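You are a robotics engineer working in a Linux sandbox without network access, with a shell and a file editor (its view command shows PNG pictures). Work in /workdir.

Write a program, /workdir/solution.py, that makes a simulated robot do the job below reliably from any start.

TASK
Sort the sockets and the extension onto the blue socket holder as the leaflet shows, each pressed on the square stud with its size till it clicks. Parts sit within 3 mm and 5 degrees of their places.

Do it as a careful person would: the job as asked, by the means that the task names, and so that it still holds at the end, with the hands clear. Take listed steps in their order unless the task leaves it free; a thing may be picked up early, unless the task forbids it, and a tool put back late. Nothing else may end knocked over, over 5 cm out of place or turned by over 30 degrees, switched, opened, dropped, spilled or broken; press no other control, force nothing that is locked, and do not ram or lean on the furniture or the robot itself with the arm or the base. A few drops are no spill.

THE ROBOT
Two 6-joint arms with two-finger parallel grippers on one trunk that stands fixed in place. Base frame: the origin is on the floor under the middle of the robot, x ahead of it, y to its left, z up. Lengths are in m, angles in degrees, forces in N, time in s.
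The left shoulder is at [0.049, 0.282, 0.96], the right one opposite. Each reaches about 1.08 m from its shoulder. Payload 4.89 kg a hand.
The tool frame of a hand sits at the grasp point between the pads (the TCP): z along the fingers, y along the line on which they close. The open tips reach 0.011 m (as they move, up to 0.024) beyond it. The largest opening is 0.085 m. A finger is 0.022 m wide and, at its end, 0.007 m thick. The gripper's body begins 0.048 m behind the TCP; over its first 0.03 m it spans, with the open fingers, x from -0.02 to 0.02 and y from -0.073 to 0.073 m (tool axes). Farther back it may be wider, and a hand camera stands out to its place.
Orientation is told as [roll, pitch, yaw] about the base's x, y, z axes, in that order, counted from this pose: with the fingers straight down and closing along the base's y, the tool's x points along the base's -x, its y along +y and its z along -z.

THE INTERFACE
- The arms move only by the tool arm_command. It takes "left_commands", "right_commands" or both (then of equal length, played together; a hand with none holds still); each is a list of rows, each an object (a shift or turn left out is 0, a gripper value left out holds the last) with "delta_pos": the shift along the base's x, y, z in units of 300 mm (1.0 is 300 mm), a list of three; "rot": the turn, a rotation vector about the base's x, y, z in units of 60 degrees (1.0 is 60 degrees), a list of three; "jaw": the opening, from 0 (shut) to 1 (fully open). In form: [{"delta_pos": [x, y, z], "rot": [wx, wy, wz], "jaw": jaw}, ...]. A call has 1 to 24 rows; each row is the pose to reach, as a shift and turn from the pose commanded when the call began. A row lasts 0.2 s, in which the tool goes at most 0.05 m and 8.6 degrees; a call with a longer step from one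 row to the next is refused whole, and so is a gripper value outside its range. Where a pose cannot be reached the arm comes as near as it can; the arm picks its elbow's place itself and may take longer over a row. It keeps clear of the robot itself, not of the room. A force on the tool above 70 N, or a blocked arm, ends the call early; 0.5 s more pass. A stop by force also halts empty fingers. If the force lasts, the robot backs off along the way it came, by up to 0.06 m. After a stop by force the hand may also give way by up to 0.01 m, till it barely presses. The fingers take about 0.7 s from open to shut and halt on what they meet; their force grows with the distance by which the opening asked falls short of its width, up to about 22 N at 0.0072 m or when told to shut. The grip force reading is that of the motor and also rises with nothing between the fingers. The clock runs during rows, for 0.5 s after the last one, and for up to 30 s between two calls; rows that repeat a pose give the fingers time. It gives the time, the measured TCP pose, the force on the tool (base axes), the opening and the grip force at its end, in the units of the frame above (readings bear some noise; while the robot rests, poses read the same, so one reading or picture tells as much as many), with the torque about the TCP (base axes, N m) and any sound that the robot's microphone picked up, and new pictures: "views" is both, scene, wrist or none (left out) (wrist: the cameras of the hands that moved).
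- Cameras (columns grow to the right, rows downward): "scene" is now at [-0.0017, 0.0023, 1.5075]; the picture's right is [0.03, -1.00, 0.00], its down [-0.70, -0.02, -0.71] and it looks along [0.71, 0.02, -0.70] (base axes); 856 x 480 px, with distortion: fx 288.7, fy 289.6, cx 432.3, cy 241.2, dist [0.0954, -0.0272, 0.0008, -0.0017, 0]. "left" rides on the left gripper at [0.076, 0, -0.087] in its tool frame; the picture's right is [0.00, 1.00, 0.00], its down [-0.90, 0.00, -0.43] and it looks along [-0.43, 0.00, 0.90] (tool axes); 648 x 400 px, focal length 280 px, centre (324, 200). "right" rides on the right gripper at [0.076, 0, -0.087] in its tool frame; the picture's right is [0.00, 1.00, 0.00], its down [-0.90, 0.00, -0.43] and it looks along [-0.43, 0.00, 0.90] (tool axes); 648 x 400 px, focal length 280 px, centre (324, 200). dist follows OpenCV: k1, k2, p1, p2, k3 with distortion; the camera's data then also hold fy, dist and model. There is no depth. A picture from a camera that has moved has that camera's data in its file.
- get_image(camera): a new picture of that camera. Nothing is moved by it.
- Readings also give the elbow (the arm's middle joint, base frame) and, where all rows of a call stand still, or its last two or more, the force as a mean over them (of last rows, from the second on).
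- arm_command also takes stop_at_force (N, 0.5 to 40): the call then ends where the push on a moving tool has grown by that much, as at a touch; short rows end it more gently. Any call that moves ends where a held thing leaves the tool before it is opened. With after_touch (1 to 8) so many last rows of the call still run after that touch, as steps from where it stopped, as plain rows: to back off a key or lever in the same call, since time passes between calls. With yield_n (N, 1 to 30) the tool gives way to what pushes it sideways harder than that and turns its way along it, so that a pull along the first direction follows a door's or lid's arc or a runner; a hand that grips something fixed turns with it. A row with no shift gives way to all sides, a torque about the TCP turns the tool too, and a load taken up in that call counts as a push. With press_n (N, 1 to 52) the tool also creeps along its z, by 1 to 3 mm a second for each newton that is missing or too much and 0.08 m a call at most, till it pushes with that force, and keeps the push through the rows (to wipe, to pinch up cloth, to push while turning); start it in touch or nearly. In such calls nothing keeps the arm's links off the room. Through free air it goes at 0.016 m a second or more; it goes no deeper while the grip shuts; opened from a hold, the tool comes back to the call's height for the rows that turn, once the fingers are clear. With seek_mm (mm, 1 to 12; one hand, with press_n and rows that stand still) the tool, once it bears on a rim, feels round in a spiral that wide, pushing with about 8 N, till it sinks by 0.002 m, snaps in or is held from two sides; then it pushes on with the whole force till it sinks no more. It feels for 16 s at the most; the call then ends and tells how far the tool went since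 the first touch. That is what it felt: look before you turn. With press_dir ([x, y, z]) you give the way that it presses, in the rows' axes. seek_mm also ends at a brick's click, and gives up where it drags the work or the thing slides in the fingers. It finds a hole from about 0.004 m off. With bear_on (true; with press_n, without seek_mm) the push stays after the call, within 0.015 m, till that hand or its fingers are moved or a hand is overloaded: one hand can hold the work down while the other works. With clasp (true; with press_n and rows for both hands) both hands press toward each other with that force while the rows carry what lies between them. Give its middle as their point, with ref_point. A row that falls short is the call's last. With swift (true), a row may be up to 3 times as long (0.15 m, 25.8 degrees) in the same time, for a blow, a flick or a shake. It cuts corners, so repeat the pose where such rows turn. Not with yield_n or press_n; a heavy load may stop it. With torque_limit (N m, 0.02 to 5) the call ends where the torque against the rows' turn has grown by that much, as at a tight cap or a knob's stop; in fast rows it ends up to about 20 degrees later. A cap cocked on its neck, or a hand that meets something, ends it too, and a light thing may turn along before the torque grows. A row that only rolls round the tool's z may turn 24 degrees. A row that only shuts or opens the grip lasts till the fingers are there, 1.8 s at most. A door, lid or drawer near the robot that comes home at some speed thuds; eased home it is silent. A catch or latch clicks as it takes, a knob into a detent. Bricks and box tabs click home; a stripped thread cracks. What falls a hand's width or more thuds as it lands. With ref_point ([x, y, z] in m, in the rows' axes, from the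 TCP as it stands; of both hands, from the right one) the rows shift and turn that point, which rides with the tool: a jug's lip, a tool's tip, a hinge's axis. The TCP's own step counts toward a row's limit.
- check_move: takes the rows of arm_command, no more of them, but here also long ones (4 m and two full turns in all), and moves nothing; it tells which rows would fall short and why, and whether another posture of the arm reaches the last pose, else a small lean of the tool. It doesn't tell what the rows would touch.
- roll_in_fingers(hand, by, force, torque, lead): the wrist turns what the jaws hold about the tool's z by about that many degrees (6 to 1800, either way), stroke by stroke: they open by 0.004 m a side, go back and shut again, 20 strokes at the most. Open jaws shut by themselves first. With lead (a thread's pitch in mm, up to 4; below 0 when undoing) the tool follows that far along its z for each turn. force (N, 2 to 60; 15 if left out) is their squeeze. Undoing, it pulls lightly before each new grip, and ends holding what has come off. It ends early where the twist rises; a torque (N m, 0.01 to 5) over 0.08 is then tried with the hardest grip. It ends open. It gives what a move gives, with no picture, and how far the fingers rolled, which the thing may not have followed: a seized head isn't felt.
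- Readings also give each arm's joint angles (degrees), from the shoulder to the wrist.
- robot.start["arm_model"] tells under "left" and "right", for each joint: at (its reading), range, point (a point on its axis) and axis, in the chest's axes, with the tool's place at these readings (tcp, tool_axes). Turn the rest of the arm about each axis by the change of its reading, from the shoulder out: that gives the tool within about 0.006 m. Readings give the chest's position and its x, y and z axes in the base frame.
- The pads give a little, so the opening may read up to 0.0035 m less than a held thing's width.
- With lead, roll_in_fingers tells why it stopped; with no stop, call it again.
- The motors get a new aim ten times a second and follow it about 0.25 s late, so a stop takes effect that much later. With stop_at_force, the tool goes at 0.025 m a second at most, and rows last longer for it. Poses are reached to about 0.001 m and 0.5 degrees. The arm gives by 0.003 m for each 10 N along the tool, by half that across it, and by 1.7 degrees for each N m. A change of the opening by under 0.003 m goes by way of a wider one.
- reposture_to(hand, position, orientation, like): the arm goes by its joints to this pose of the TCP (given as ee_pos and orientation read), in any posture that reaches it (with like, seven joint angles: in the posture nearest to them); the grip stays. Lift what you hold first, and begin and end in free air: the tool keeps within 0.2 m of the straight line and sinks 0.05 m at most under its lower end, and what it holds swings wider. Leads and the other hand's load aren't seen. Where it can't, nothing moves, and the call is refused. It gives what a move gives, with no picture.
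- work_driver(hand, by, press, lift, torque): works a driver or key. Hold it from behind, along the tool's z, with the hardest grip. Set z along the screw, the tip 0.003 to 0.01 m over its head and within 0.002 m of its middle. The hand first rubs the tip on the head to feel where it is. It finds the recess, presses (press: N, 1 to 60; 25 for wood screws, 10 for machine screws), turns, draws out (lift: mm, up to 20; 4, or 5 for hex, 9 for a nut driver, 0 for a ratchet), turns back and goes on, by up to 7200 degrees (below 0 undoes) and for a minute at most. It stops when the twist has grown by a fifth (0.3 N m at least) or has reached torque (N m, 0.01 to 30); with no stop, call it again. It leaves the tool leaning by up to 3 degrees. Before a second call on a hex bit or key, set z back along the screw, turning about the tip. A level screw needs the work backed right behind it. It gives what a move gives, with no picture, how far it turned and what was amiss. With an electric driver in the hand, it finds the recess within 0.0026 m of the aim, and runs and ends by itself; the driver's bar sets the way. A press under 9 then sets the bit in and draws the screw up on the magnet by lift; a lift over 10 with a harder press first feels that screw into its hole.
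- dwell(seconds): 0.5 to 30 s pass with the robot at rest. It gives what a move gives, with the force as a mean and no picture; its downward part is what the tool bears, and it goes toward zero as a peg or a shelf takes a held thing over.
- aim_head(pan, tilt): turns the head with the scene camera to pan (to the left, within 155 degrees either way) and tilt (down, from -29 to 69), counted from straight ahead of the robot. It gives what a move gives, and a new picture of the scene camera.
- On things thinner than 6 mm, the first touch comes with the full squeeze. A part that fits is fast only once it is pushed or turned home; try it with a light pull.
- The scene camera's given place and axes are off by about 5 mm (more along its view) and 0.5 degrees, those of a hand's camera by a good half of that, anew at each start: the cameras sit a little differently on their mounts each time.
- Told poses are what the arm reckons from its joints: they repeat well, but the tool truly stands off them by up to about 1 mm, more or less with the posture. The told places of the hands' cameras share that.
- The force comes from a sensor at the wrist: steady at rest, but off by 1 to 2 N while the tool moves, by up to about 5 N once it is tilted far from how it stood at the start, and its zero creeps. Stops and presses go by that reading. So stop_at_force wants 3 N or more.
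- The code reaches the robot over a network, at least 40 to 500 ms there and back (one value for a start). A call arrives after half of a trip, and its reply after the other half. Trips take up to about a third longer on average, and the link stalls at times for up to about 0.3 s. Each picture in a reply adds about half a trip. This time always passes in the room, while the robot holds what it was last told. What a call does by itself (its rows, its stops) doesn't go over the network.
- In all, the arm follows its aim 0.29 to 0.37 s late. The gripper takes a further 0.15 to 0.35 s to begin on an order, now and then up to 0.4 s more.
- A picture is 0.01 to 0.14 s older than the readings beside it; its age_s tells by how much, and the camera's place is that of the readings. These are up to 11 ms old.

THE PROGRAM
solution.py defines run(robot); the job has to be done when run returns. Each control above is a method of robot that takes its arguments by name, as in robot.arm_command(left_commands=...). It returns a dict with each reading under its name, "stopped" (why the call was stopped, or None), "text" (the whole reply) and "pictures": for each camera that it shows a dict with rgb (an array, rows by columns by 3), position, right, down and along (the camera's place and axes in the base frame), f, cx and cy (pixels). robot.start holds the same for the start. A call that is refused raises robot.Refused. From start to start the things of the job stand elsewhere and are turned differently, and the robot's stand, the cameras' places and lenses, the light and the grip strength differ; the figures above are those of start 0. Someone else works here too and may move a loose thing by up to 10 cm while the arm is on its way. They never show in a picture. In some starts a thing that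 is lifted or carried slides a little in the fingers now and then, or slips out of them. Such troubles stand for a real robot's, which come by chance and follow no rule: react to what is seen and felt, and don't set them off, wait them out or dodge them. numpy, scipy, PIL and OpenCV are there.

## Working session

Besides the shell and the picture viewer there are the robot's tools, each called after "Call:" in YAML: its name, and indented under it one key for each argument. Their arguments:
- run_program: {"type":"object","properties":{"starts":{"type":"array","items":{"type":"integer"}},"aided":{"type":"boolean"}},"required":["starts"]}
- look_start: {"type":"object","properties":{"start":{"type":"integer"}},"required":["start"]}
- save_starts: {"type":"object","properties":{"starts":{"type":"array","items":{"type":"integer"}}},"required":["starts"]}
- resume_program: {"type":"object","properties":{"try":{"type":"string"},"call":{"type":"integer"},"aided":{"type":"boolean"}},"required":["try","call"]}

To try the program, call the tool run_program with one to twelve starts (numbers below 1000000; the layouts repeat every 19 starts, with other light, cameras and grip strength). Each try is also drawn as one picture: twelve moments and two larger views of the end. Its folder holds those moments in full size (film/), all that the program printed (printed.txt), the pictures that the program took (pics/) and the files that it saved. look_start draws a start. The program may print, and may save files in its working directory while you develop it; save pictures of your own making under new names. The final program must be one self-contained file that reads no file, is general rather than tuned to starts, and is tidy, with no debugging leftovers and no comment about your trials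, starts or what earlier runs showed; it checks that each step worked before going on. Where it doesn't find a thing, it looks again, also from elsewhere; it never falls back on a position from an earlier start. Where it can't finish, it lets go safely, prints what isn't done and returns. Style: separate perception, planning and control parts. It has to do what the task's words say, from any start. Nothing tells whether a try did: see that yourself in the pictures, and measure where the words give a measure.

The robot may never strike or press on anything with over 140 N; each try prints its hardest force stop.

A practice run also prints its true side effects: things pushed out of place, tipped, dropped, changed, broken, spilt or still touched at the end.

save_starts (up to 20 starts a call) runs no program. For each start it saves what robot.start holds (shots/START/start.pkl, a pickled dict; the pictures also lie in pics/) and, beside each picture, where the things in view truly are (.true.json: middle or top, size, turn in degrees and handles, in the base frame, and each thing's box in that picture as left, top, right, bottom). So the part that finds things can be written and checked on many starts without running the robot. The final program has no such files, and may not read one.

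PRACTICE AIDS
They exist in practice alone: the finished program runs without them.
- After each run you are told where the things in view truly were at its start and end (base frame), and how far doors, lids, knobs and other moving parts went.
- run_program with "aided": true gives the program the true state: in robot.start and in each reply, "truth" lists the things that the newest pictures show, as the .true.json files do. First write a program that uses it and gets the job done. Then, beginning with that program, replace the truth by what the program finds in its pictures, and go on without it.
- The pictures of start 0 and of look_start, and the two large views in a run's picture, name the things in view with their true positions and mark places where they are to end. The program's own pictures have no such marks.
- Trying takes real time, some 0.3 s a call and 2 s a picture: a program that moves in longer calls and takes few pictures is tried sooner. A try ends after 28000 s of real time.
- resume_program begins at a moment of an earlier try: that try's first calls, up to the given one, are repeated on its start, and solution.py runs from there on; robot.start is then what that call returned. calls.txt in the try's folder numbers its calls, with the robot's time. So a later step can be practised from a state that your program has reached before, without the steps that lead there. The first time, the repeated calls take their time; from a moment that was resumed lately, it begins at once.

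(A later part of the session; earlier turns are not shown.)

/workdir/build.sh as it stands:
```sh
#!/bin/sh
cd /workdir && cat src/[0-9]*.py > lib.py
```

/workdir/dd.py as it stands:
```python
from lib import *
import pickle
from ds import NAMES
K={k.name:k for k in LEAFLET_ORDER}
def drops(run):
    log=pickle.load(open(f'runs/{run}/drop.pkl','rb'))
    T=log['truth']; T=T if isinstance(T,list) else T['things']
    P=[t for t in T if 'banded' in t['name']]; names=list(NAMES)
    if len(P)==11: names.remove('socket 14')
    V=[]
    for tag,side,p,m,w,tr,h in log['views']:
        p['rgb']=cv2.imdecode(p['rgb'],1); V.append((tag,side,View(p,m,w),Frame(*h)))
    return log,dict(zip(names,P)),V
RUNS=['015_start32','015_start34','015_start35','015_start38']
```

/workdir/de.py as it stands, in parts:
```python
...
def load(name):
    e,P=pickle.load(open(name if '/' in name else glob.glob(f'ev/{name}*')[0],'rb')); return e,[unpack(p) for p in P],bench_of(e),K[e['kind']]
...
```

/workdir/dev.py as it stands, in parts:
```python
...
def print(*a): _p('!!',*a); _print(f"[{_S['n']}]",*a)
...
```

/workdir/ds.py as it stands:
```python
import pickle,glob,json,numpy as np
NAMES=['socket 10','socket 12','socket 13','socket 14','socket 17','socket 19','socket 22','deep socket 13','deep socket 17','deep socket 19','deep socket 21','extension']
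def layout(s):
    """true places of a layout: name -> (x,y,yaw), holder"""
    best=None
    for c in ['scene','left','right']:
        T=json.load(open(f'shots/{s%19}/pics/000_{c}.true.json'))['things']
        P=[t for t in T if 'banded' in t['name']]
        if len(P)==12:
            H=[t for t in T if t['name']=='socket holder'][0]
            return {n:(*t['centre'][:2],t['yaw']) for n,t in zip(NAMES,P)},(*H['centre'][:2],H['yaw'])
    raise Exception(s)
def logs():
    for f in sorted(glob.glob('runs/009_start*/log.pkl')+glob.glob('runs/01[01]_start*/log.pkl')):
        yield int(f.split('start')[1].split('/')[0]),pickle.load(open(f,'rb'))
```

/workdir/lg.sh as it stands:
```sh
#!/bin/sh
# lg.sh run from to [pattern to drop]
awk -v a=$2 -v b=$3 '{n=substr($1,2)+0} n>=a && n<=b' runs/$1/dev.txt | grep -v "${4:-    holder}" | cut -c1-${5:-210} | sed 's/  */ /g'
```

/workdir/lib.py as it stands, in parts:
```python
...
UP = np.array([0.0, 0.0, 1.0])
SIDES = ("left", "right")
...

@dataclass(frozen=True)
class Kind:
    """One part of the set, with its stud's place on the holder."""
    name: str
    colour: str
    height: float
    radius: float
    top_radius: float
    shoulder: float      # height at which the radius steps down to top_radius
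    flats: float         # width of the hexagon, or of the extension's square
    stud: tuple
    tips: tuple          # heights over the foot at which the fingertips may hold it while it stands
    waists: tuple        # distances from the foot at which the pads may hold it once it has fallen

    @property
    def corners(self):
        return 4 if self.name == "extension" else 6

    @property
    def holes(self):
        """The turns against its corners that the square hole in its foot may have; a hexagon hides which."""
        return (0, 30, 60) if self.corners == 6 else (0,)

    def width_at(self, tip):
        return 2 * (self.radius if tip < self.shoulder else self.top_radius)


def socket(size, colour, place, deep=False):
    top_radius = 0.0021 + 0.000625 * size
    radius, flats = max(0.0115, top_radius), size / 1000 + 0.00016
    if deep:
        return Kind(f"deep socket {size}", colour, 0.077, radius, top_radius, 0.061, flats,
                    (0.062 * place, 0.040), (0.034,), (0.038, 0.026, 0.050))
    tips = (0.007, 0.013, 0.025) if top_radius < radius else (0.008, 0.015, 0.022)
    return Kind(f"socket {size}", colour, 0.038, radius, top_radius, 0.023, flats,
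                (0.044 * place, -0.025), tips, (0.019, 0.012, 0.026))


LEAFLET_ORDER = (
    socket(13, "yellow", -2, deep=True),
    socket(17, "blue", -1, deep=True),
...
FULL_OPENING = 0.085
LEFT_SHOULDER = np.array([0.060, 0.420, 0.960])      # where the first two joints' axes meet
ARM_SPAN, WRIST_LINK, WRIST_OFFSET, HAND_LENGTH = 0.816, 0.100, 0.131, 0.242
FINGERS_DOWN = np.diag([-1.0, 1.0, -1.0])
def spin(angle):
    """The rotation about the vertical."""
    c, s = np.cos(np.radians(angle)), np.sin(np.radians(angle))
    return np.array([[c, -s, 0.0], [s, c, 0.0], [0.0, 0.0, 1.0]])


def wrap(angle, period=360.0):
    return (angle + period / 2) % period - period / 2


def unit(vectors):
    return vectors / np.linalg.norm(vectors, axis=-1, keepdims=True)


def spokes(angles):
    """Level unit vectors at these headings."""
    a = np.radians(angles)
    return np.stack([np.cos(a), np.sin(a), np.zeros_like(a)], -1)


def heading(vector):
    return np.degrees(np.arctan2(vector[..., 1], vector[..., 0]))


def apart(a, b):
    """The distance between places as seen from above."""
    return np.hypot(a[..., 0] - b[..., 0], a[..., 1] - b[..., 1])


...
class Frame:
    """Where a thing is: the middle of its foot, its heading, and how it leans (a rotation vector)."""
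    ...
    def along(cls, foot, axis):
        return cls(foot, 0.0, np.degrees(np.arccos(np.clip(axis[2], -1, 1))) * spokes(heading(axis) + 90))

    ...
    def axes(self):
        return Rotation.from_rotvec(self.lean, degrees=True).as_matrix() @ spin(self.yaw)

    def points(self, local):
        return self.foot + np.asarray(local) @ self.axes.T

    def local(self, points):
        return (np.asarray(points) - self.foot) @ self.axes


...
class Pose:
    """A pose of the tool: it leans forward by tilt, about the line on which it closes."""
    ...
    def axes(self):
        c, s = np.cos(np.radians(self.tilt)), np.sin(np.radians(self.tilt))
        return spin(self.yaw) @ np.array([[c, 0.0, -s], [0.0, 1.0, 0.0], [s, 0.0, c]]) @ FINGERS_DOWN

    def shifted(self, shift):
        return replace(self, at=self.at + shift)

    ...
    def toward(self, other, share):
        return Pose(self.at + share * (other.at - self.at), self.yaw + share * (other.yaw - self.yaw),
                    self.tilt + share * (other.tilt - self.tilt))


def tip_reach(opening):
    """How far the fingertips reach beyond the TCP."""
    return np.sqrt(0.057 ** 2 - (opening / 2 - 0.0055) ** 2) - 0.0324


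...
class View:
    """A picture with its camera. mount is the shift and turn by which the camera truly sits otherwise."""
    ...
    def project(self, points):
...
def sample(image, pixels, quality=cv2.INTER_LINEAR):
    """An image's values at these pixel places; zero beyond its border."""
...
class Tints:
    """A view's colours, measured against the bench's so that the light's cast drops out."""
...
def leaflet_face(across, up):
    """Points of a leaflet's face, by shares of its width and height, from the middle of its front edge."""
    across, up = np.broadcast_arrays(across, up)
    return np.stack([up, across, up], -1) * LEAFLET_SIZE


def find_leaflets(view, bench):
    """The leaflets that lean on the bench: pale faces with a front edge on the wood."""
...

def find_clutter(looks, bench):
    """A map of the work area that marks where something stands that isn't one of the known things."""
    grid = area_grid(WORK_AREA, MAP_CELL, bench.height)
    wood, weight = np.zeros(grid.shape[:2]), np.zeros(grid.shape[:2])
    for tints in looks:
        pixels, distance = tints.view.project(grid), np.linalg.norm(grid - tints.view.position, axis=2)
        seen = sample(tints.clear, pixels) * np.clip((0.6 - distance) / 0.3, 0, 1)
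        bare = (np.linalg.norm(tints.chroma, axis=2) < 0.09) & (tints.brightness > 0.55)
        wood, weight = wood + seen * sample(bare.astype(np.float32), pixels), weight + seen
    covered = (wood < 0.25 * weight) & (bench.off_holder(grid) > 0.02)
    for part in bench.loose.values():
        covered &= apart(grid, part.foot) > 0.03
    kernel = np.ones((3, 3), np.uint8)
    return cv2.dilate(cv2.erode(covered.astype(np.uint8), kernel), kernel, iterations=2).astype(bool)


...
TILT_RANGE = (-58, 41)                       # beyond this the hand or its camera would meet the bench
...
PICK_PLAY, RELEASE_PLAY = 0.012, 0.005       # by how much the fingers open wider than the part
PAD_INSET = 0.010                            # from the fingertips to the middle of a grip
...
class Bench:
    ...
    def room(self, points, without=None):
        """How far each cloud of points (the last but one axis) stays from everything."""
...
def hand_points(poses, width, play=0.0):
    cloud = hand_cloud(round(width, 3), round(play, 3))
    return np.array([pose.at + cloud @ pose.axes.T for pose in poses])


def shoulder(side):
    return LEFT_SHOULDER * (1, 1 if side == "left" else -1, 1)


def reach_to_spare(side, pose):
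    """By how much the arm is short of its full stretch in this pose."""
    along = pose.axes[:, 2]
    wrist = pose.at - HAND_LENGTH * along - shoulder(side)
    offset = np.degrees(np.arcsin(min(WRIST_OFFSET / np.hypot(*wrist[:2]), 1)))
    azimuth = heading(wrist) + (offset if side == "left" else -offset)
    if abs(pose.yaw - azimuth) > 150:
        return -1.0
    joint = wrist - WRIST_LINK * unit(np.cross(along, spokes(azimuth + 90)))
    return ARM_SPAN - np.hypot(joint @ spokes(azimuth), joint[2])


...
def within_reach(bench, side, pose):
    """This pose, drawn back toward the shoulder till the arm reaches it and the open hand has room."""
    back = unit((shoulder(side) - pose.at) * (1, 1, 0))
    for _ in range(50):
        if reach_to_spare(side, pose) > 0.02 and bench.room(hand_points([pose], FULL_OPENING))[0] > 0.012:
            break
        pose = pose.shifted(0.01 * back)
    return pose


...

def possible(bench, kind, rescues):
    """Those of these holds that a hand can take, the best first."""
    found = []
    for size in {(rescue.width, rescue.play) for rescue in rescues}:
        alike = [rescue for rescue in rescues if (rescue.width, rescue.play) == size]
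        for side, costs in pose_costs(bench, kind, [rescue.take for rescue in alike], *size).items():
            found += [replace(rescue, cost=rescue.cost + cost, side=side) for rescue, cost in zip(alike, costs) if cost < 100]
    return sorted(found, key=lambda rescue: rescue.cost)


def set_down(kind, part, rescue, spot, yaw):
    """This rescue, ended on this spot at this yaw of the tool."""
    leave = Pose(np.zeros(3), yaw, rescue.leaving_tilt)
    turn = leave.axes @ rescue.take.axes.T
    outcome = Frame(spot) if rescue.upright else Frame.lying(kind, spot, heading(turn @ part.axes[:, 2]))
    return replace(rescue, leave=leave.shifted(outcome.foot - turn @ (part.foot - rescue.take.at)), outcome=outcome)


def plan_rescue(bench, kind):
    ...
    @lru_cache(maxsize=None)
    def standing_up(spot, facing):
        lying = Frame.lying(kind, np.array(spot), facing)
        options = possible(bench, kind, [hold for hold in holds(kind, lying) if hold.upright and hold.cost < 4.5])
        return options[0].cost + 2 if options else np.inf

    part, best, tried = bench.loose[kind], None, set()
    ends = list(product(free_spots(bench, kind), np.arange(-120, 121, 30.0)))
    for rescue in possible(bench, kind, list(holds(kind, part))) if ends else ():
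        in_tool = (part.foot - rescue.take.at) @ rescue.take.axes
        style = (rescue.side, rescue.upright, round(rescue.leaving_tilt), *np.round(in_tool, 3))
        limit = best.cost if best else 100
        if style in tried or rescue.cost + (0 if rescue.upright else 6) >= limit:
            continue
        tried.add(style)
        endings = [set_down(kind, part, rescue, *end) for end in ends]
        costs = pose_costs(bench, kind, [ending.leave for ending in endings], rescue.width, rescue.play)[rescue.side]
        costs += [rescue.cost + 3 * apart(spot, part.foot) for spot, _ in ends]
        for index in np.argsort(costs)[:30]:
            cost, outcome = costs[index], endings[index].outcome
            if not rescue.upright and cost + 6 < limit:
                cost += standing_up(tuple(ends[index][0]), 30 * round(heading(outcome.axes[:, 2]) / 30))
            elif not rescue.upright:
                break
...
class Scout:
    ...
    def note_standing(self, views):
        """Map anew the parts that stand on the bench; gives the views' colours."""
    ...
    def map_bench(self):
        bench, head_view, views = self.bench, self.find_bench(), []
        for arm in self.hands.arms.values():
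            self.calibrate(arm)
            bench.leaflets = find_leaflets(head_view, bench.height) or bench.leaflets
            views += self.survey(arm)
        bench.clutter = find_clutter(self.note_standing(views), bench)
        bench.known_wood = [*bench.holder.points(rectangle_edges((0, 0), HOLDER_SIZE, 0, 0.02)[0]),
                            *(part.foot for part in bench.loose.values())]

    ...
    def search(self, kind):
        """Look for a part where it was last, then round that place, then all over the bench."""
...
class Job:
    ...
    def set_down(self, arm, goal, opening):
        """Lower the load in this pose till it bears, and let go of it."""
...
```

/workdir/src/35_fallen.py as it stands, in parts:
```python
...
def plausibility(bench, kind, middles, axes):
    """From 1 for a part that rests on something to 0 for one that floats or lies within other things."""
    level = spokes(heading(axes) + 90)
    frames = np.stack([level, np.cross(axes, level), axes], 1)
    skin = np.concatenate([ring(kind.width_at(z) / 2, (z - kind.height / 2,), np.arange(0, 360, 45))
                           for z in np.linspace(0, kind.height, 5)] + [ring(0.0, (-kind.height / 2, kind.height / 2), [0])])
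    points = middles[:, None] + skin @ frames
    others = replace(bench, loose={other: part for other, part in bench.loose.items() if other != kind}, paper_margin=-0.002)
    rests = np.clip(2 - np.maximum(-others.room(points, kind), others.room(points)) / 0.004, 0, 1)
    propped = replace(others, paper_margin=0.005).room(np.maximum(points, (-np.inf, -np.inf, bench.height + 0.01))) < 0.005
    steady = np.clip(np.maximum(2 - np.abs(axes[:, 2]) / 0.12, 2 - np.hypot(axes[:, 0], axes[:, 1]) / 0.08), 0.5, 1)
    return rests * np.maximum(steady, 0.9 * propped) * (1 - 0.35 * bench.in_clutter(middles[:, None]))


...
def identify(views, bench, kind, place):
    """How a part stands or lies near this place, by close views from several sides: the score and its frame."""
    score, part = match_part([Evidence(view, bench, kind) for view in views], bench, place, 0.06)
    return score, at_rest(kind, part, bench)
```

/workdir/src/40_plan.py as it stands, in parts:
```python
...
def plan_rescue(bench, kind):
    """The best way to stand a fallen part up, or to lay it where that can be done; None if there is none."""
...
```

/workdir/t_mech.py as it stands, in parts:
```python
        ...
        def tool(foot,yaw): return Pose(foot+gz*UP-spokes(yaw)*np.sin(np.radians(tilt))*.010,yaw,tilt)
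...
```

View /workdir/pics/m.png

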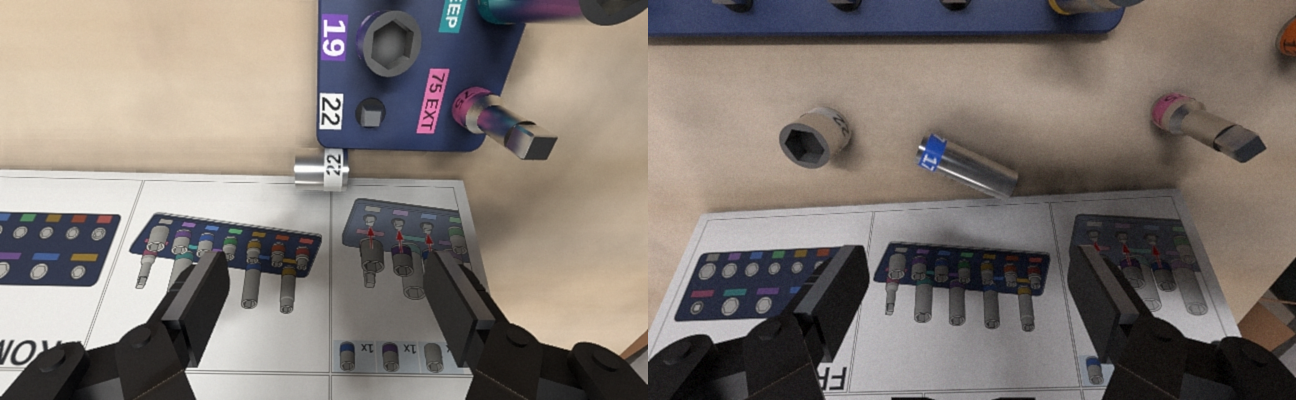

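```bash
cd /workdir && python - <<'EOF'
p='/workdir/src/20_view.py'; s=open(p).read()
s=s.replace('''def find_clutter(looks, bench):''','''def fit_leaflet(looks, rough):
    """A leaflet with its front edge put where the hands' cameras see the wood end and the paper begin."""
    across, papers = np.linspace(-0.42, 0.42, 25), [tints.whiteness for tints in looks]
    shifts = np.arange(-0.045, 0.0451, 0.0015)[:, None, None] * spokes(rough.yaw)
    best_score, best = 0.25, rough
    for yaw in rough.yaw + np.arange(-8, 8.1, 0.5):
        edge = rough.foot + shifts + leaflet_face(across, 0.0) @ spin(yaw).T
        total, weight = 0.0, 5.0
        for tints, paper in zip(looks, papers):
            on, before = (tints.view.project(edge + step @ spin(yaw).T) for step in (leaflet_face(0.0, 0.01), (-0.003, 0, 0)))
            seen = sample(tints.clear, on) * (np.linalg.norm(edge - tints.view.position, axis=2) < 0.5)
            total, weight = total + (seen * (sample(paper, on) - sample(paper, before))).sum(1), weight + seen.sum(1)
        scores = gaussian_filter1d(total / weight, 1)
        if scores.max() > best_score:
            best_score, best = scores.max(), Frame(rough.foot + shifts[scores.argmax(), 0], yaw)
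    fit_leaflet.info=best_score
    return best


def find_clutter(looks, bench):''')
open(p,'w').write(s)
p='/workdir/src/60_job.py'; s=open(p).read()
s=s.replace('''        bench.clutter = find_clutter(self.note_standing(views), bench)
''','''        looks = self.note_standing(views)
        bench.leaflets = [fit_leaflet(looks, leaflet) for leaflet in bench.leaflets]
        bench.clutter = find_clutter(looks, bench)
''')
open(p,'w').write(s)
EOF
./build.sh; cat > t28.py <<'EOF'
# leaflets refined from the survey pictures of earlier runs
from lib import *
import glob,json,re,os,sys
from PIL import Image
np.set_printoptions(precision=3,suppress=True,linewidth=200)
def view(f,mount=np.zeros(6),op=None):
    d=json.load(open(f[:-4]+'.json')); d['rgb']=np.asarray(Image.open(f).convert('RGB')); return View(d,mount,op)
def survey(run):
    F=sorted(glob.glob(f'runs/{run}/pics/*.png'),key=lambda f:int(os.path.basename(f).split('_')[0]))[3:]
    M=[np.array(re.findall(r'-?\d+\.\d*',l.split('holder')[1]),float) for l in open(f'runs/{run}/dev.txt') if ' holder [' in l and l.count('[')==4]
    m=dict(zip(SIDES,[np.r_[x[5:8]/1e3,np.radians(x[8:11])] for x in M]))
    head=[f for f in F[:4] if 'scene' in f][-1]; V=[]
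    for side in SIDES: V+=[view(f,m[side],0.085) for f in [f for f in F if side in f][4:10]]
    return view(head),V
if __name__=='__main__':
  for run in sys.argv[1:]:
    head,V=survey(run); looks=[Tints(v,0.74) for v in V]; out=[]
    for l in sorted(find_leaflets(head,0.74),key=lambda l:-l.foot[1]):
        r=fit_leaflet(looks,l); out.append('(%.3f %.2f) d%+.0f yaw %.0f>%.1f q%.2f'%(*r.foot[:2],1e3*(r.foot-l.foot)[0],l.yaw,r.yaw,fit_leaflet.info))
    print(run[-2:],*out)
EOF
python t28.py $(cd runs; ls -d 014* 016* 017*)
```

```text
32 (0.895 0.12) d-30 yaw -2>-8.5 q0.31 (0.870 -0.58) d+0 yaw 0>0.0 q0.25
33 (0.907 -0.02) d-13 yaw 2>1.5 q0.37 (0.898 -0.73) d+3 yaw -4>0.0 q0.65Traceback (most recent call last):
  File "/workdir/t28.py", line 19, in <module>
    r=fit_leaflet(looks,l); out.append('(%.3f %.2f) d%+.0f yaw %.0f>%.1f q%.2f'%(*r.foot[:2],1e3*(r.foot-l.foot)[0],l.yaw,r.yaw,fit_leaflet.info))
  File "/workdir/lib.py", line 560, in fit_leaflet
    scores = gaussian_filter1d(total / weight, 1)
    return correlate1d(input, weights, axis, output, mode, cval, 0)
    axis = normalize_axis_index(axis, input.ndim)
    raise AxisError(msg)
numpy.exceptions.AxisError: axis -1 is out of bounds for array of dimension 0
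```

```bash
cd /workdir && grep -m3 " holder \[" runs/014_start34/dev.txt | cut -c1-200; ls runs/014_start34/pics | grep png | head -20 | tr '\n' ' '; python t28.py $(cd runs; ls -d 016* 017*)
```

```text
000_left.png 000_right.png 000_scene.png 004_scene.png 007_left.png 009_scene.png 012_left.png 015_scene.png 018_left.png 020_scene.png 40 (0.864 -0.10) d-6 yaw -10>-15.0 q0.87 (0.784 -0.79) d-1 yaw -4>-1.0 q0.46
41 (0.981 -0.02) d-9 yaw 0>-1.5 q0.77 (0.935 -0.73) d+0 yaw -2>0.0 q0.69
42 (0.805 0.06) d+0 yaw 4>3.5 q0.90 (0.785 -0.69) d+10 yaw -2>0.5 q0.70
43 (0.954 -0.04) d+4 yaw 6>5.5 q0.65 (0.880 -0.69) d+10 yaw -2>0.0 q0.67
44 (1.001 0.15) d-4 yaw 6>3.5 q0.84 (0.934 -0.58) d-6 yaw -2>-1.0 q0.68
45 (0.871 0.01) d+6 yaw 4>-0.5 q0.81 (0.834 -0.73) d+4 yaw -4>0.0 q0.74
46 (0.899 0.03) d+4 yaw -6>-6.0 q0.84 (0.834 -0.73) d+9 yaw -2>0.0 q0.70
47 (0.860 0.05) d+30 yaw 2>2.0 q0.88 (0.785 -0.63) d+25 yaw -2>-0.5 q0.72
48 (0.956 -0.03) d-4 yaw 8>7.0 q0.87 (0.883 -0.79) d-7 yaw -4>0.0 q0.70
49 (0.920 -0.05) d+25 yaw 2>-0.5 q0.81 (0.883 -0.64) d+13 yaw -2>-0.5 q0.63
```

```bash
cd /workdir && python - <<'EOF'
from dd import *
for run in RUNS:
    log,P,V=drops(run); looks=[Tints(v,0.74) for tag,s,v,h in V if tag=='survey']; out=[]
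    for l in [Frame(*l) for l in log['leaflets']]:
        r=fit_leaflet(looks,l); out.append('(%.3f %.2f) d%+.0f yaw %.0f>%.1f q%.2f'%(*r.foot[:2],1e3*(r.foot-l.foot)[0],l.yaw,r.yaw,fit_leaflet.info))
    print(run[-2:],*out)
EOF
python t28.py 014_start35 014_start36 014_start37 014_start38 014_start39 2>&1 | tail -5; python - <<'EOF'
import sys; sys.path.insert(0,'/workdir')
import os; os.chdir('/workdir')
from t28 import *
rows=[]
for run in ('014_start32','014_start33'):
    head,V=survey(run); v=V[0]; t=Tints(v,.74)
    rows.append(np.hstack([v.rgb,np.dstack([t.whiteness*255]*3),np.dstack([np.clip(t.coolness*400+100,0,255)]*3)]))
cv2.imwrite('pics/m.png',cv2.resize(np.vstack(rows).astype(np.uint8)[...,::-1],None,fx=.55,fy=.55))
EOF
```

```text
32 (0.937 0.12) d+12 yaw -2>-3.5 q0.89 (0.882 -0.59) d+7 yaw -2>-0.5 q0.60
34 (0.833 -0.59) d+3 yaw -4>0.0 q0.79 (0.893 0.05) d+3 yaw -10>-10.0 q0.77
35 (0.838 -0.10) d+8 yaw 0>2.0 q0.79
38 (1.045 0.06) d+15 yaw -8>-13.0 q0.87 (0.981 -0.63) d-4 yaw -2>-1.0 q0.61
    axis = normalize_axis_index(axis, input.ndim)
    raise AxisError(msg)
numpy.exceptions.AxisError: axis -1 is out of bounds for array of dimension 0
```

View /workdir/pics/m.png

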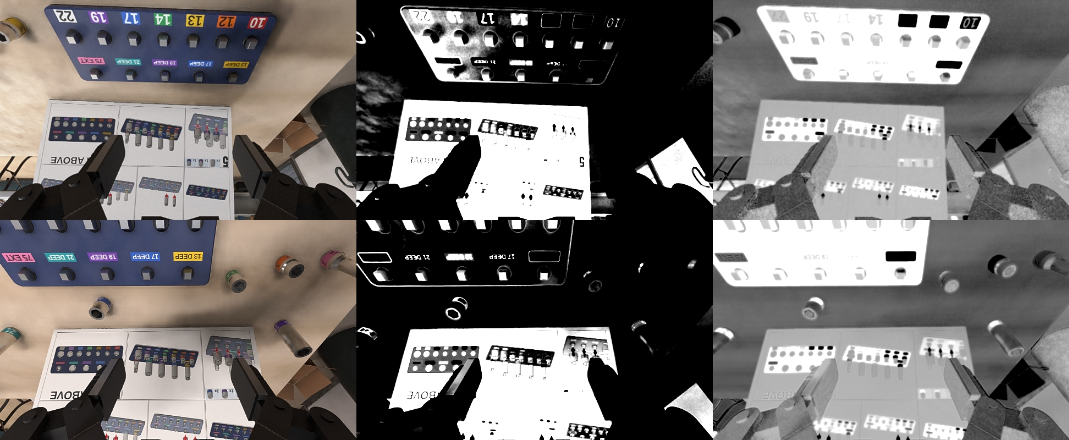

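```bash
cd /workdir && sed -i 's/best_score, best = 0.25, rough/best_score, best = 0.45, rough/' src/20_view.py && sed -i 's/    paper_margin: float = 0.010  .*/    paper_margin: float = 0.006                          # kept from the leaflets/' src/40_plan.py && sed -i 's/paper_margin=-0.002/paper_margin=-0.006/' src/35_fallen.py && ./build.sh && cat > t29.py <<'EOF'
# poses of the recorded fallen parts, with refined leaflets -> cases.pkl
from de import *
from t28 import survey
from multiprocessing import Pool
cv2.setNumThreads(1)
L={}
def one(f):
    e,V,b,k=load(f)
    if not [t for t in e['true'] if apart(t[0],e['place'])<0.06]: return None
    if e['run'] not in L:
        looks=[Tints(v,0.74) for v in survey(e['run'])[1]]; L[e['run']]=[fit_leaflet(looks,l) for l in b.leaflets]
    b.leaflets=L[e['run']]; s,p=identify(V,b,k,e['place']); b.loose[k]=p
    c,tl=min(e['true'],key=lambda t:apart(t[0],e['place']))
    return f[3:10],k,b,s,np.linalg.norm(p.points(k.height/2*UP)-c),p.tipped-tl
if __name__=='__main__':
    R=[r for r in Pool(2).map(one,sorted(glob.glob('ev/*identify.pkl'))) if r]; pickle.dump(R,open('cases.pkl','wb'))
    print(len(R),'score',np.percentile([r[3] for r in R],[0,5,50]).round(2),'err mm',np.percentile([1e3*r[4] for r in R],[50,90,100]).round(1),'tilt',np.percentile([abs(r[5]) for r in R],[50,90,100]).round(1))
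    print([(r[0],round(r[3],2),round(r[4]*1e3),round(r[5])) for r in R if r[4]>0.003 or abs(r[5])>5 or r[3]<.4])
EOF
cat > t30.py <<'EOF'
from de import *
import time
for n,k,b,s,*_ in pickle.load(open('cases.pkl','rb')):
    p=b.loose[k]
    if not p.tipped: continue
    t0=time.time(); r=plan_rescue(b,k)
    if r is None or r.cost>15: print(n,k.name,'tip %.0f'%p.tipped,'hd %.0f'%heading(p.axes[:,2]),(b.holder.local(p.points(k.height/2*UP))*1e3).round(),r and ('%.1f'%r.cost,r.upright,round(r.take.yaw),r.take.tilt,round(r.play,3)),'%.0fs'%(time.time()-t0))
EOF
python t29.py && python t30.py
```

```text
69 score [0.38 0.42 0.58] err mm [1.1 2.4 2.7] tilt [0.  1.2 4.4]
[('47_0353', np.float64(0.38), 1, -1), ('48_0876', np.float64(0.39), 2, -3)]
44_0188 deep socket 17 tip 90 hd 64 [-67. 151.  13.] None 0s
45_0365 socket 17 tip 2 hd -74 [ 44. -25.  44.] None 0s
46_1538 deep socket 21 tip 90 hd -18 [-132.  118.   15.] ('21.2', False, 72, 18, 0.006) 1s
46_1666 socket 12 tip 91 hd -86 [-55.   3.  26.] ('19.0', False, 4, 18, 0.012) 3s
47_0353 socket 14 tip 179 hd -53 [-45.   5.  34.] ('19.6', np.False_, 0, 34, 0.012) 3s
47_0367 socket 14 tip 176 hd 4 [-45.   7.  33.] None 1s
47_0374 socket 14 tip 179 hd 15 [-45.   6.  33.] ('21.5', np.False_, 0, 34, 0.012) 2s
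47_0471 socket 14 tip 180 hd 68 [-45.   6.  33.] ('21.4', np.False_, 0, 34, 0.012) 2s
47_0696 socket 14 tip 178 hd 93 [-45.   6.  33.] ('21.3', np.False_, 0, 34, 0.012) 2s
48_0371 extension tip 96 hd -51 [-141.  123.    9.] ('18.2', np.False_, 129, 0, 0.012) 3s
49_0425 socket 14 tip 2 hd 152 [37. 52. 33.] None 2s
49_0446 socket 14 tip 3 hd -160 [37. 53. 33.] None 3s
49_0903 socket 22 tip 90 hd -93 [176. -58.  16.] ('42.2', False, -3, 18, 0.012) 0s
49_0910 socket 22 tip 90 hd -91 [176. -57.  16.] ('40.8', False, -1, 18, 0.012) 0s
```

```bash
cd /workdir && python - <<'EOF'
p='/workdir/src/40_plan.py'; s=open(p).read()
a=s.index('@dataclass\nclass Rescue:'); b=s.index('def possible(')
s=s[:a]+'''@dataclass
class Rescue:
    """How a hand takes a fallen part, and how it sets it down again: upright, or else on its side."""
    cost: float
    width: float
    play: float
    take: Pose
    held: Frame          # the part, once the fingers have closed on it
    leaving_tilt: float
    upright: bool
    side: str = None
    leave: Pose = None
    outcome: Frame = None


def pinches(kind, part, awkward):
    """Where the fingers may close on a fallen part: a price, the yaw, the waist, the width and the skew.

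    Awkward ones are near the part's ends, or askew so that it has to turn as the fingers close.
    """
    axis = part.axes[:, 2]
    waists = (*kind.waists, 0.005, kind.height - 0.005) if awkward else kind.waists
    if abs(axis[2]) > 0.97:
        turns = [(yaw, 0) for yaw in np.arange(-120, 121, 8.0 if awkward else 20.0)]
    else:
        turns = [(wrap(heading(axis) + half + skew), skew)
                 for half in (0, 180) for skew in ((0, -15, 15, -30, 30) if awkward else (0,))]
    for (yaw, skew), (rank, waist) in product(turns, enumerate(waists)):
        yield rank + abs(skew) / 5, yaw, waist, kind.width_at(waist - 0.008), skew
    for turn in (90, -90) if abs(axis[2]) < 0.2 else ():
        yield 4, wrap(heading(axis) + turn), kind.height / 2, kind.height, 0


def holds(kind, part, awkward=False):
    """All the ways to take a fallen part, across it or by its two ends."""
    for price, yaw, waist, width, skew in pinches(kind, part, awkward):
        middle, axis = part.points(waist * UP), spin(skew) @ part.axes[:, 2]
        held = Frame.along(middle - waist * axis, axis)
        slack = width / np.cos(np.radians(skew)) - width + 0.022 * np.tan(np.radians(abs(skew)))
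        for tilt in (-56, -50, -35, -18, 0, 18, 34, 40):
            angle = wrap(tilt + np.degrees(np.arctan2(axis @ spokes(yaw), axis[2])))
            upright = width != kind.height and TILT_RANGE[0] <= angle <= TILT_RANGE[1]
            leaving_tilt = tilt if width == kind.height else angle if upright else angle - 90 * np.sign(angle)
            if not TILT_RANGE[0] <= leaving_tilt <= TILT_RANGE[1]:
                continue
            pose = Pose(middle, yaw, tilt)
            fingers = pose.axes[:, 2]
            if abs(fingers @ axis) > 0.94:
                ways, backs = [pose.axes[:, 0], -pose.axes[:, 0]], (0.002, 0.006)
            else:
                ways, backs = [unit(fingers @ axis * axis - fingers)], (0.002, 0.006, 0.010, 0.0135)[:4 if abs(tilt) < 20 else 2]
            for way, back, play in product(ways, backs, (PICK_PLAY, 0.006)):
                take = pose.shifted((PAD_INSET - tip_reach(width)) * fingers + back * way)
                yield Rescue(price + (back / 0.004) ** 2 + 4 * (play < PICK_PLAY) + abs(tilt) / 40, width,
                             round(min(play + slack, FULL_OPENING - width), 3), take, held, leaving_tilt, upright)


'''+s[b:]
s=s.replace('''def set_down(kind, part, rescue, spot, yaw):
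    """This rescue, ended on this spot at this yaw of the tool."""
    leave = Pose(np.zeros(3), yaw, rescue.leaving_tilt)
''','''def set_down(kind, rescue, spot, yaw):
    """This rescue, ended on this spot at this yaw of the tool."""
    part, leave = rescue.held, Pose(np.zeros(3), yaw, rescue.leaving_tilt)
''')
s=s.replace("set_down(kind, part, rescue, *end)","set_down(kind, rescue, *end)")
s=s.replace('''    for rescue in possible(bench, kind, list(holds(kind, part))) if ends else ():
        in_tool = (part.foot - rescue.take.at) @ rescue.take.axes
''','''    rescues = possible(bench, kind, list(holds(kind, part)))
    if not rescues or rescues[0].cost > 12:
        rescues = possible(bench, kind, list(holds(kind, part, awkward=True)))
    for rescue in rescues if ends else ():
        in_tool = (rescue.held.foot - rescue.take.at) @ rescue.take.axes
''')
# inner limit of reach
s=s.replace('''    """By how much the arm is short of its full stretch in this pose."""''','''    """By how much the arm is short of its full stretch in this pose, or of being folded up."""''')
s=s.replace('''    return ARM_SPAN - np.hypot(joint @ spokes(azimuth), joint[2])
''','''    span = np.hypot(joint @ spokes(azimuth), joint[2])
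    return min(ARM_SPAN - span, 4 * (span - ARM_FOLDED), 4 * (np.hypot(*wrist[:2]) - ARM_FOLDED))
''')
s=s.replace('''    """This pose, drawn back toward the shoulder till the arm reaches it and the open hand has room."""
    back = unit((shoulder(side) - pose.at) * (1, 1, 0))
    for _ in range(50):
        if reach_to_spare(side, pose) > 0.02 and bench.room(hand_points([pose], FULL_OPENING))[0] > 0.012:
            break
        pose = pose.shifted(0.01 * back)
    return pose
''','''    """This pose, drawn toward an easy one till the arm reaches it and the open hand has room."""
    easy = Pose(shoulder(side) * (1, 0.8, 0) + (0.45, 0, pose.at[2]), np.clip(pose.yaw, -90, 90), pose.tilt)
    for share in np.linspace(0, 1, 50):
        nearer = pose.toward(easy, share)
        if reach_to_spare(side, nearer) > 0.02 and bench.room(hand_points([nearer], FULL_OPENING))[0] > 0.012:
            break
    return nearer
''')
open(p,'w').write(s)
p='/workdir/src/10_things.py'; s=open(p).read()
s=s.replace("ARM_SPAN, WRIST_LINK, WRIST_OFFSET, HAND_LENGTH = 0.816, 0.100, 0.131, 0.242","ARM_SPAN, ARM_FOLDED = 0.816, 0.240\nWRIST_LINK, WRIST_OFFSET, HAND_LENGTH = 0.100, 0.131, 0.242")
open(p,'w').write(s)
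EOF
./build.sh; sed -i "s/^for n,k,b,s,\*_ in pickle.load(open('cases.pkl','rb')):/import re\nfor n,k,b,s,*_ in pickle.load(open('cases.pkl','rb')):\n    b.known_wood=b.known_wood+[np.array(m.split(),float)\/1e3 for l in open(f'runs\/017_start{n[:2]}\/dev.txt') if ' plan ' in l for m in re.findall(r' at \\\\[(.*?)\\\\]',l)]/" t30.py; python t30.py; python - <<'EOF'
import sys; sys.path.insert(0,'/workdir')
from lib import *
for p in (Pose(np.array([.287,-.363,.929]),-25,15),Pose(np.array([.204,-.57,.925]),31,0),Pose(np.array([.42,-.52,1.05])),Pose(np.array([.39,-.40,.93]),0,15),Pose(np.array([.48,-.42,.80]),0,38),Pose(np.array([.45,-.42,.93]),90,0),Pose(np.array([.45,-.42,.93]),-90,0)): print(round(reach_to_spare('right',p),3),end=' ')
EOF
```

```text
44_0188 deep socket 17 tip 90 hd 64 [-67. 151.  13.] ('19.6', np.False_, 49, 34, np.float64(0.019)) 3s
46_1666 socket 12 tip 91 hd -86 [-55.   3.  26.] ('19.0', False, 4, 18, np.float64(0.012)) 3s
47_0353 socket 14 tip 179 hd -53 [-45.   5.  34.] ('19.5', np.False_, 0, 34, np.float64(0.012)) 3s
47_0367 socket 14 tip 176 hd 4 [-45.   7.  33.] ('20.0', np.False_, 8, 40, np.float64(0.012)) 5s
47_0374 socket 14 tip 179 hd 15 [-45.   6.  33.] ('21.4', np.False_, 0, 34, np.float64(0.012)) 3s
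47_0471 socket 14 tip 180 hd 68 [-45.   6.  33.] ('21.3', np.False_, 0, 34, np.float64(0.012)) 3s
47_0696 socket 14 tip 178 hd 93 [-45.   6.  33.] ('21.1', np.False_, 0, 34, np.float64(0.012)) 3s
48_0371 extension tip 96 hd -51 [-141.  123.    9.] ('18.2', np.False_, 129, 0, np.float64(0.012)) 3s
49_0425 socket 14 tip 2 hd 152 [37. 52. 33.] None 19s
49_0446 socket 14 tip 3 hd -160 [37. 53. 33.] None 19s
49_0903 socket 22 tip 90 hd -93 [176. -58.  16.] ('42.2', False, -3, 18, np.float64(0.012)) 2s
49_0910 socket 22 tip 90 hd -91 [176. -57.  16.] ('40.8', False, -1, 18, np.float64(0.012)) 2s
-0.233 -0.128 0.4 -0.055 -0.333 0.405 0.405 
```

```bash
cd /workdir && sed -i 's/ARM_SPAN, ARM_FOLDED = 0.816, 0.240/ARM_SPAN, ARM_FOLDED = 0.816, 0.220/' src/10_things.py && ./build.sh && ./lg.sh 017_start44 488 530 | cut -c1-170; echo; ./lg.sh 017_start48 970 990 | cut -c1-170
```

```text
[489] standing (([ 1. , -0.6, -1.2]), (-22.9)) 0.92
[489] socket 19 plan left tilt 10 yaw 10.0 foot [ 3.1 0. 31.7] cost 4.0 spot None at [643. 233.4 739.5]
[494] standing (([-0.2, -0. , 0.2]), (-0.7)) 0.88
[495] grasp w 0.0276
[496] grip [ 2.6 -0.5 32.1] 9.6 -26.1 q 0.76 w 0.0276 
[498] grip [ 2.5 0.6 32. ] 9.7 -26.3 q 0.72 w 0.0276 
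[501] grip [ 2.4 0.2 32.2] 9.5 -25.8 q 0.78 w 0.0276 
[502] FAULT
[505] TRY 94.1 depth -2.7 off [-0.3 0. ]
[508] grip [12.9 0.9 43.8] 16.7 -25.2 q 0.46 w 0.0279 CHANGED
[511] grip [-0.1 -2.2 53.5] -1.6 -16.2 q 0.46 w 0.0279 CHANGED
[514] TRY -16.3 depth 5.7 off [-0.4 -0.1]
[518] grip [-0.1 -2.2 53.5] -1.6 -16.2 q 0.43 w 0.0279 
[518] PRESS SILENT True [ -1.8 0.2 -10.2]
[521] standing None 0.18
[523] standing None 0.15
[525] standing None 0.18
[527] standing None 0.12
[527] !! socket 19: it isn't seen on its stud

[970] grip [-0.1 -0.9 31.2] -0.1 -16.5 q 0.9 w 0.0281 
[972] grip [-0.6 -0.8 31. ] -0.1 -16.4 q 0.82 w 0.0281 
[975] touch_down True 0.2
[980] standing (([1.4, 0.4, 0. ]), (0.6)) 0.85
[980] socket 19 plan right tilt 10 yaw -10.0 foot [ 3.1 0. 31.7] cost 3.3 spot None at [611.4 -69.6 738.9]
[985] standing None 0.1
[985] !! socket 19: it isn't between the fingers
```

```bash
cd /workdir && cat runs/01[4-7]*/dev.txt | grep -c "PRESS snap"; grep "PRESS SILENT" runs/01[4-7]*/dev.txt | cut -c6-120; cat runs/01[4-7]*/dev.txt | grep " grip " | python -c "
import sys,re,numpy as np
L=[(float(re.search(r' q ([\d.]+)',l)[1]),'CHANGED' in l) for l in sys.stdin]
q=np.array([a for a,b in L if not b]); print(len(q),np.percentile(q,[0,0.5,1,2,5,50])); print(sorted(a for a,b in L if b))"; grep " grip " runs/01[4-7]*/dev.txt | grep -E " q 0\.[0-4]" | sed 's/  */ /g' | cut -c6-120 | head -20
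```

```text
131
016_start42/dev.txt:[2165]   PRESS SILENT True [ 3.3  0.1 -8.1]
017_start44/dev.txt:[518]   PRESS SILENT True [ -1.8   0.2 -10.2]
017_start48/dev.txt:[957]   PRESS SILENT True [ 1.9  0.2 -8.1]
016_start42/dev.txt:[2165] grip [24.2 0.9 52.2] 36.5 -94.9 q 0.33 w 0.0253 
017_start44/dev.txt:[508] grip [12.9 0.9 43.8] 16.7 -25.2 q 0.46 w 0.0279 CHANGED
017_start44/dev.txt:[511] grip [-0.1 -2.2 53.5] -1.6 -16.2 q 0.46 w 0.0279 CHANGED
017_start44/dev.txt:[518] grip [-0.1 -2.2 53.5] -1.6 -16.2 q 0.43 w 0.0279 
017_start48/dev.txt:[957] grip [ 8.1 0.1 59.5] 18.6 -42.6 q 0.46 w 0.0252 CHANGEDTraceback (most recent call last):
  File "<string>", line 3, in <module>
    L=[(float(re.search(r' q ([\d.]+)',l)[1]),'CHANGED' in l) for l in sys.stdin]
              ~~~~~~~~~~~~~~~~~~~~~~~~~~~^^^
TypeError: 'NoneType' object is not subscriptable
```

```bash
cd /workdir && cat runs/01[4-7]*/dev.txt | grep " grip .* q " | python -c "
import sys,re,numpy as np
L=[(float(re.search(r' q ([\d.]+)',l)[1]),'CHANGED' in l) for l in sys.stdin]
q=np.array([a for a,b in L if not b]); print(len(q),np.percentile(q,[0,0.5,1,2,5,50])); print(sorted(a for a,b in L if b))"; ./lg.sh 017_start48 938 958 | cut -c1-130;  ./lg.sh 016_start42 2150 2168 | cut -c1-130
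```

```text
820 [0.33    0.64095 0.67    0.68    0.72    0.83   ]
[0.46, 0.46, 0.46, 0.56, 0.58, 0.6, 0.76, 0.79, 0.81, 0.81, 0.81, 0.82, 0.83, 0.83, 0.85, 0.86, 0.86, 0.88, 0.9, 0.9, 0.97]
[938] standing (([-0.2, 0.1, 0.3]), (-27.1)) 0.62
[938] socket 17 plan right tilt 0 yaw 10.0 foot [ 0. 0. 46.1] cost 3.2 spot None at [ 713.9 -180.1 753.2]
[943] standing (([-0.6, -0.3, 0.8]), (-29.6)) 0.62
[944] grasp w 0.0252
[945] grip [ 0.6 0.3 46. ] 0.8 -62.0 q 0.6 w 0.0252 
[947] grip [-3.8 0.4 49. ] -2.0 -91.5 q 0.56 w 0.0252 CHANGED
[950] grip [-0.4 0.5 47.2] -0.1 -62.4 q 0.58 w 0.0252 CHANGED
[953] TRY 0.1 depth 6.3 off [ 0.3 -0.1]
[957] grip [ 8.1 0.1 59.5] 18.6 -42.6 q 0.46 w 0.0252 CHANGED
[957] PRESS SILENT True [ 1.9 0.2 -8.1]
[2150] anyhow [((0.37), ([708.3, 121. , 758.2]), 'tip', 3, 'hd', 169), ((0.24), ([716. , 120.5, 740.7]), 'tip', 8, 'hd', 179), ((0
[2150] standing (([-4. , 1.6, 0.2]), (29.2)) 0.74
[2150] IDENTIFY deep socket 17 at [705. 121.8 757.4] -> (([704.8, 121.8, 757.4]), 'tip', 0, 'hd', 0)
[2152] standing None 0.5
[2154] standing (([-0. , -0.2, 0.4]), (0.4)) 0.6
[2154] deep socket 17 plan left tilt 38 yaw -5.0 foot [27.1 0. 48.8] cost 5.0 spot None at [704.7 121.6 757.8]
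[2159] standing (([ 4.4, 4.1, -0.1]), (-1.6)) 0.6
[2160] grasp w 0.0253
[2161] grip [24.2 0.9 52.2] 36.5 -94.9 q 0.65 w 0.0253 
[2165] grip [24.2 0.9 52.2] 36.5 -94.9 q 0.33 w 0.0253 
[2165] PRESS SILENT True [ 3.3 0.1 -8.1]
[2168] standing (([-0.6, 0. , 0.1]), (0.7)) 0.82
```

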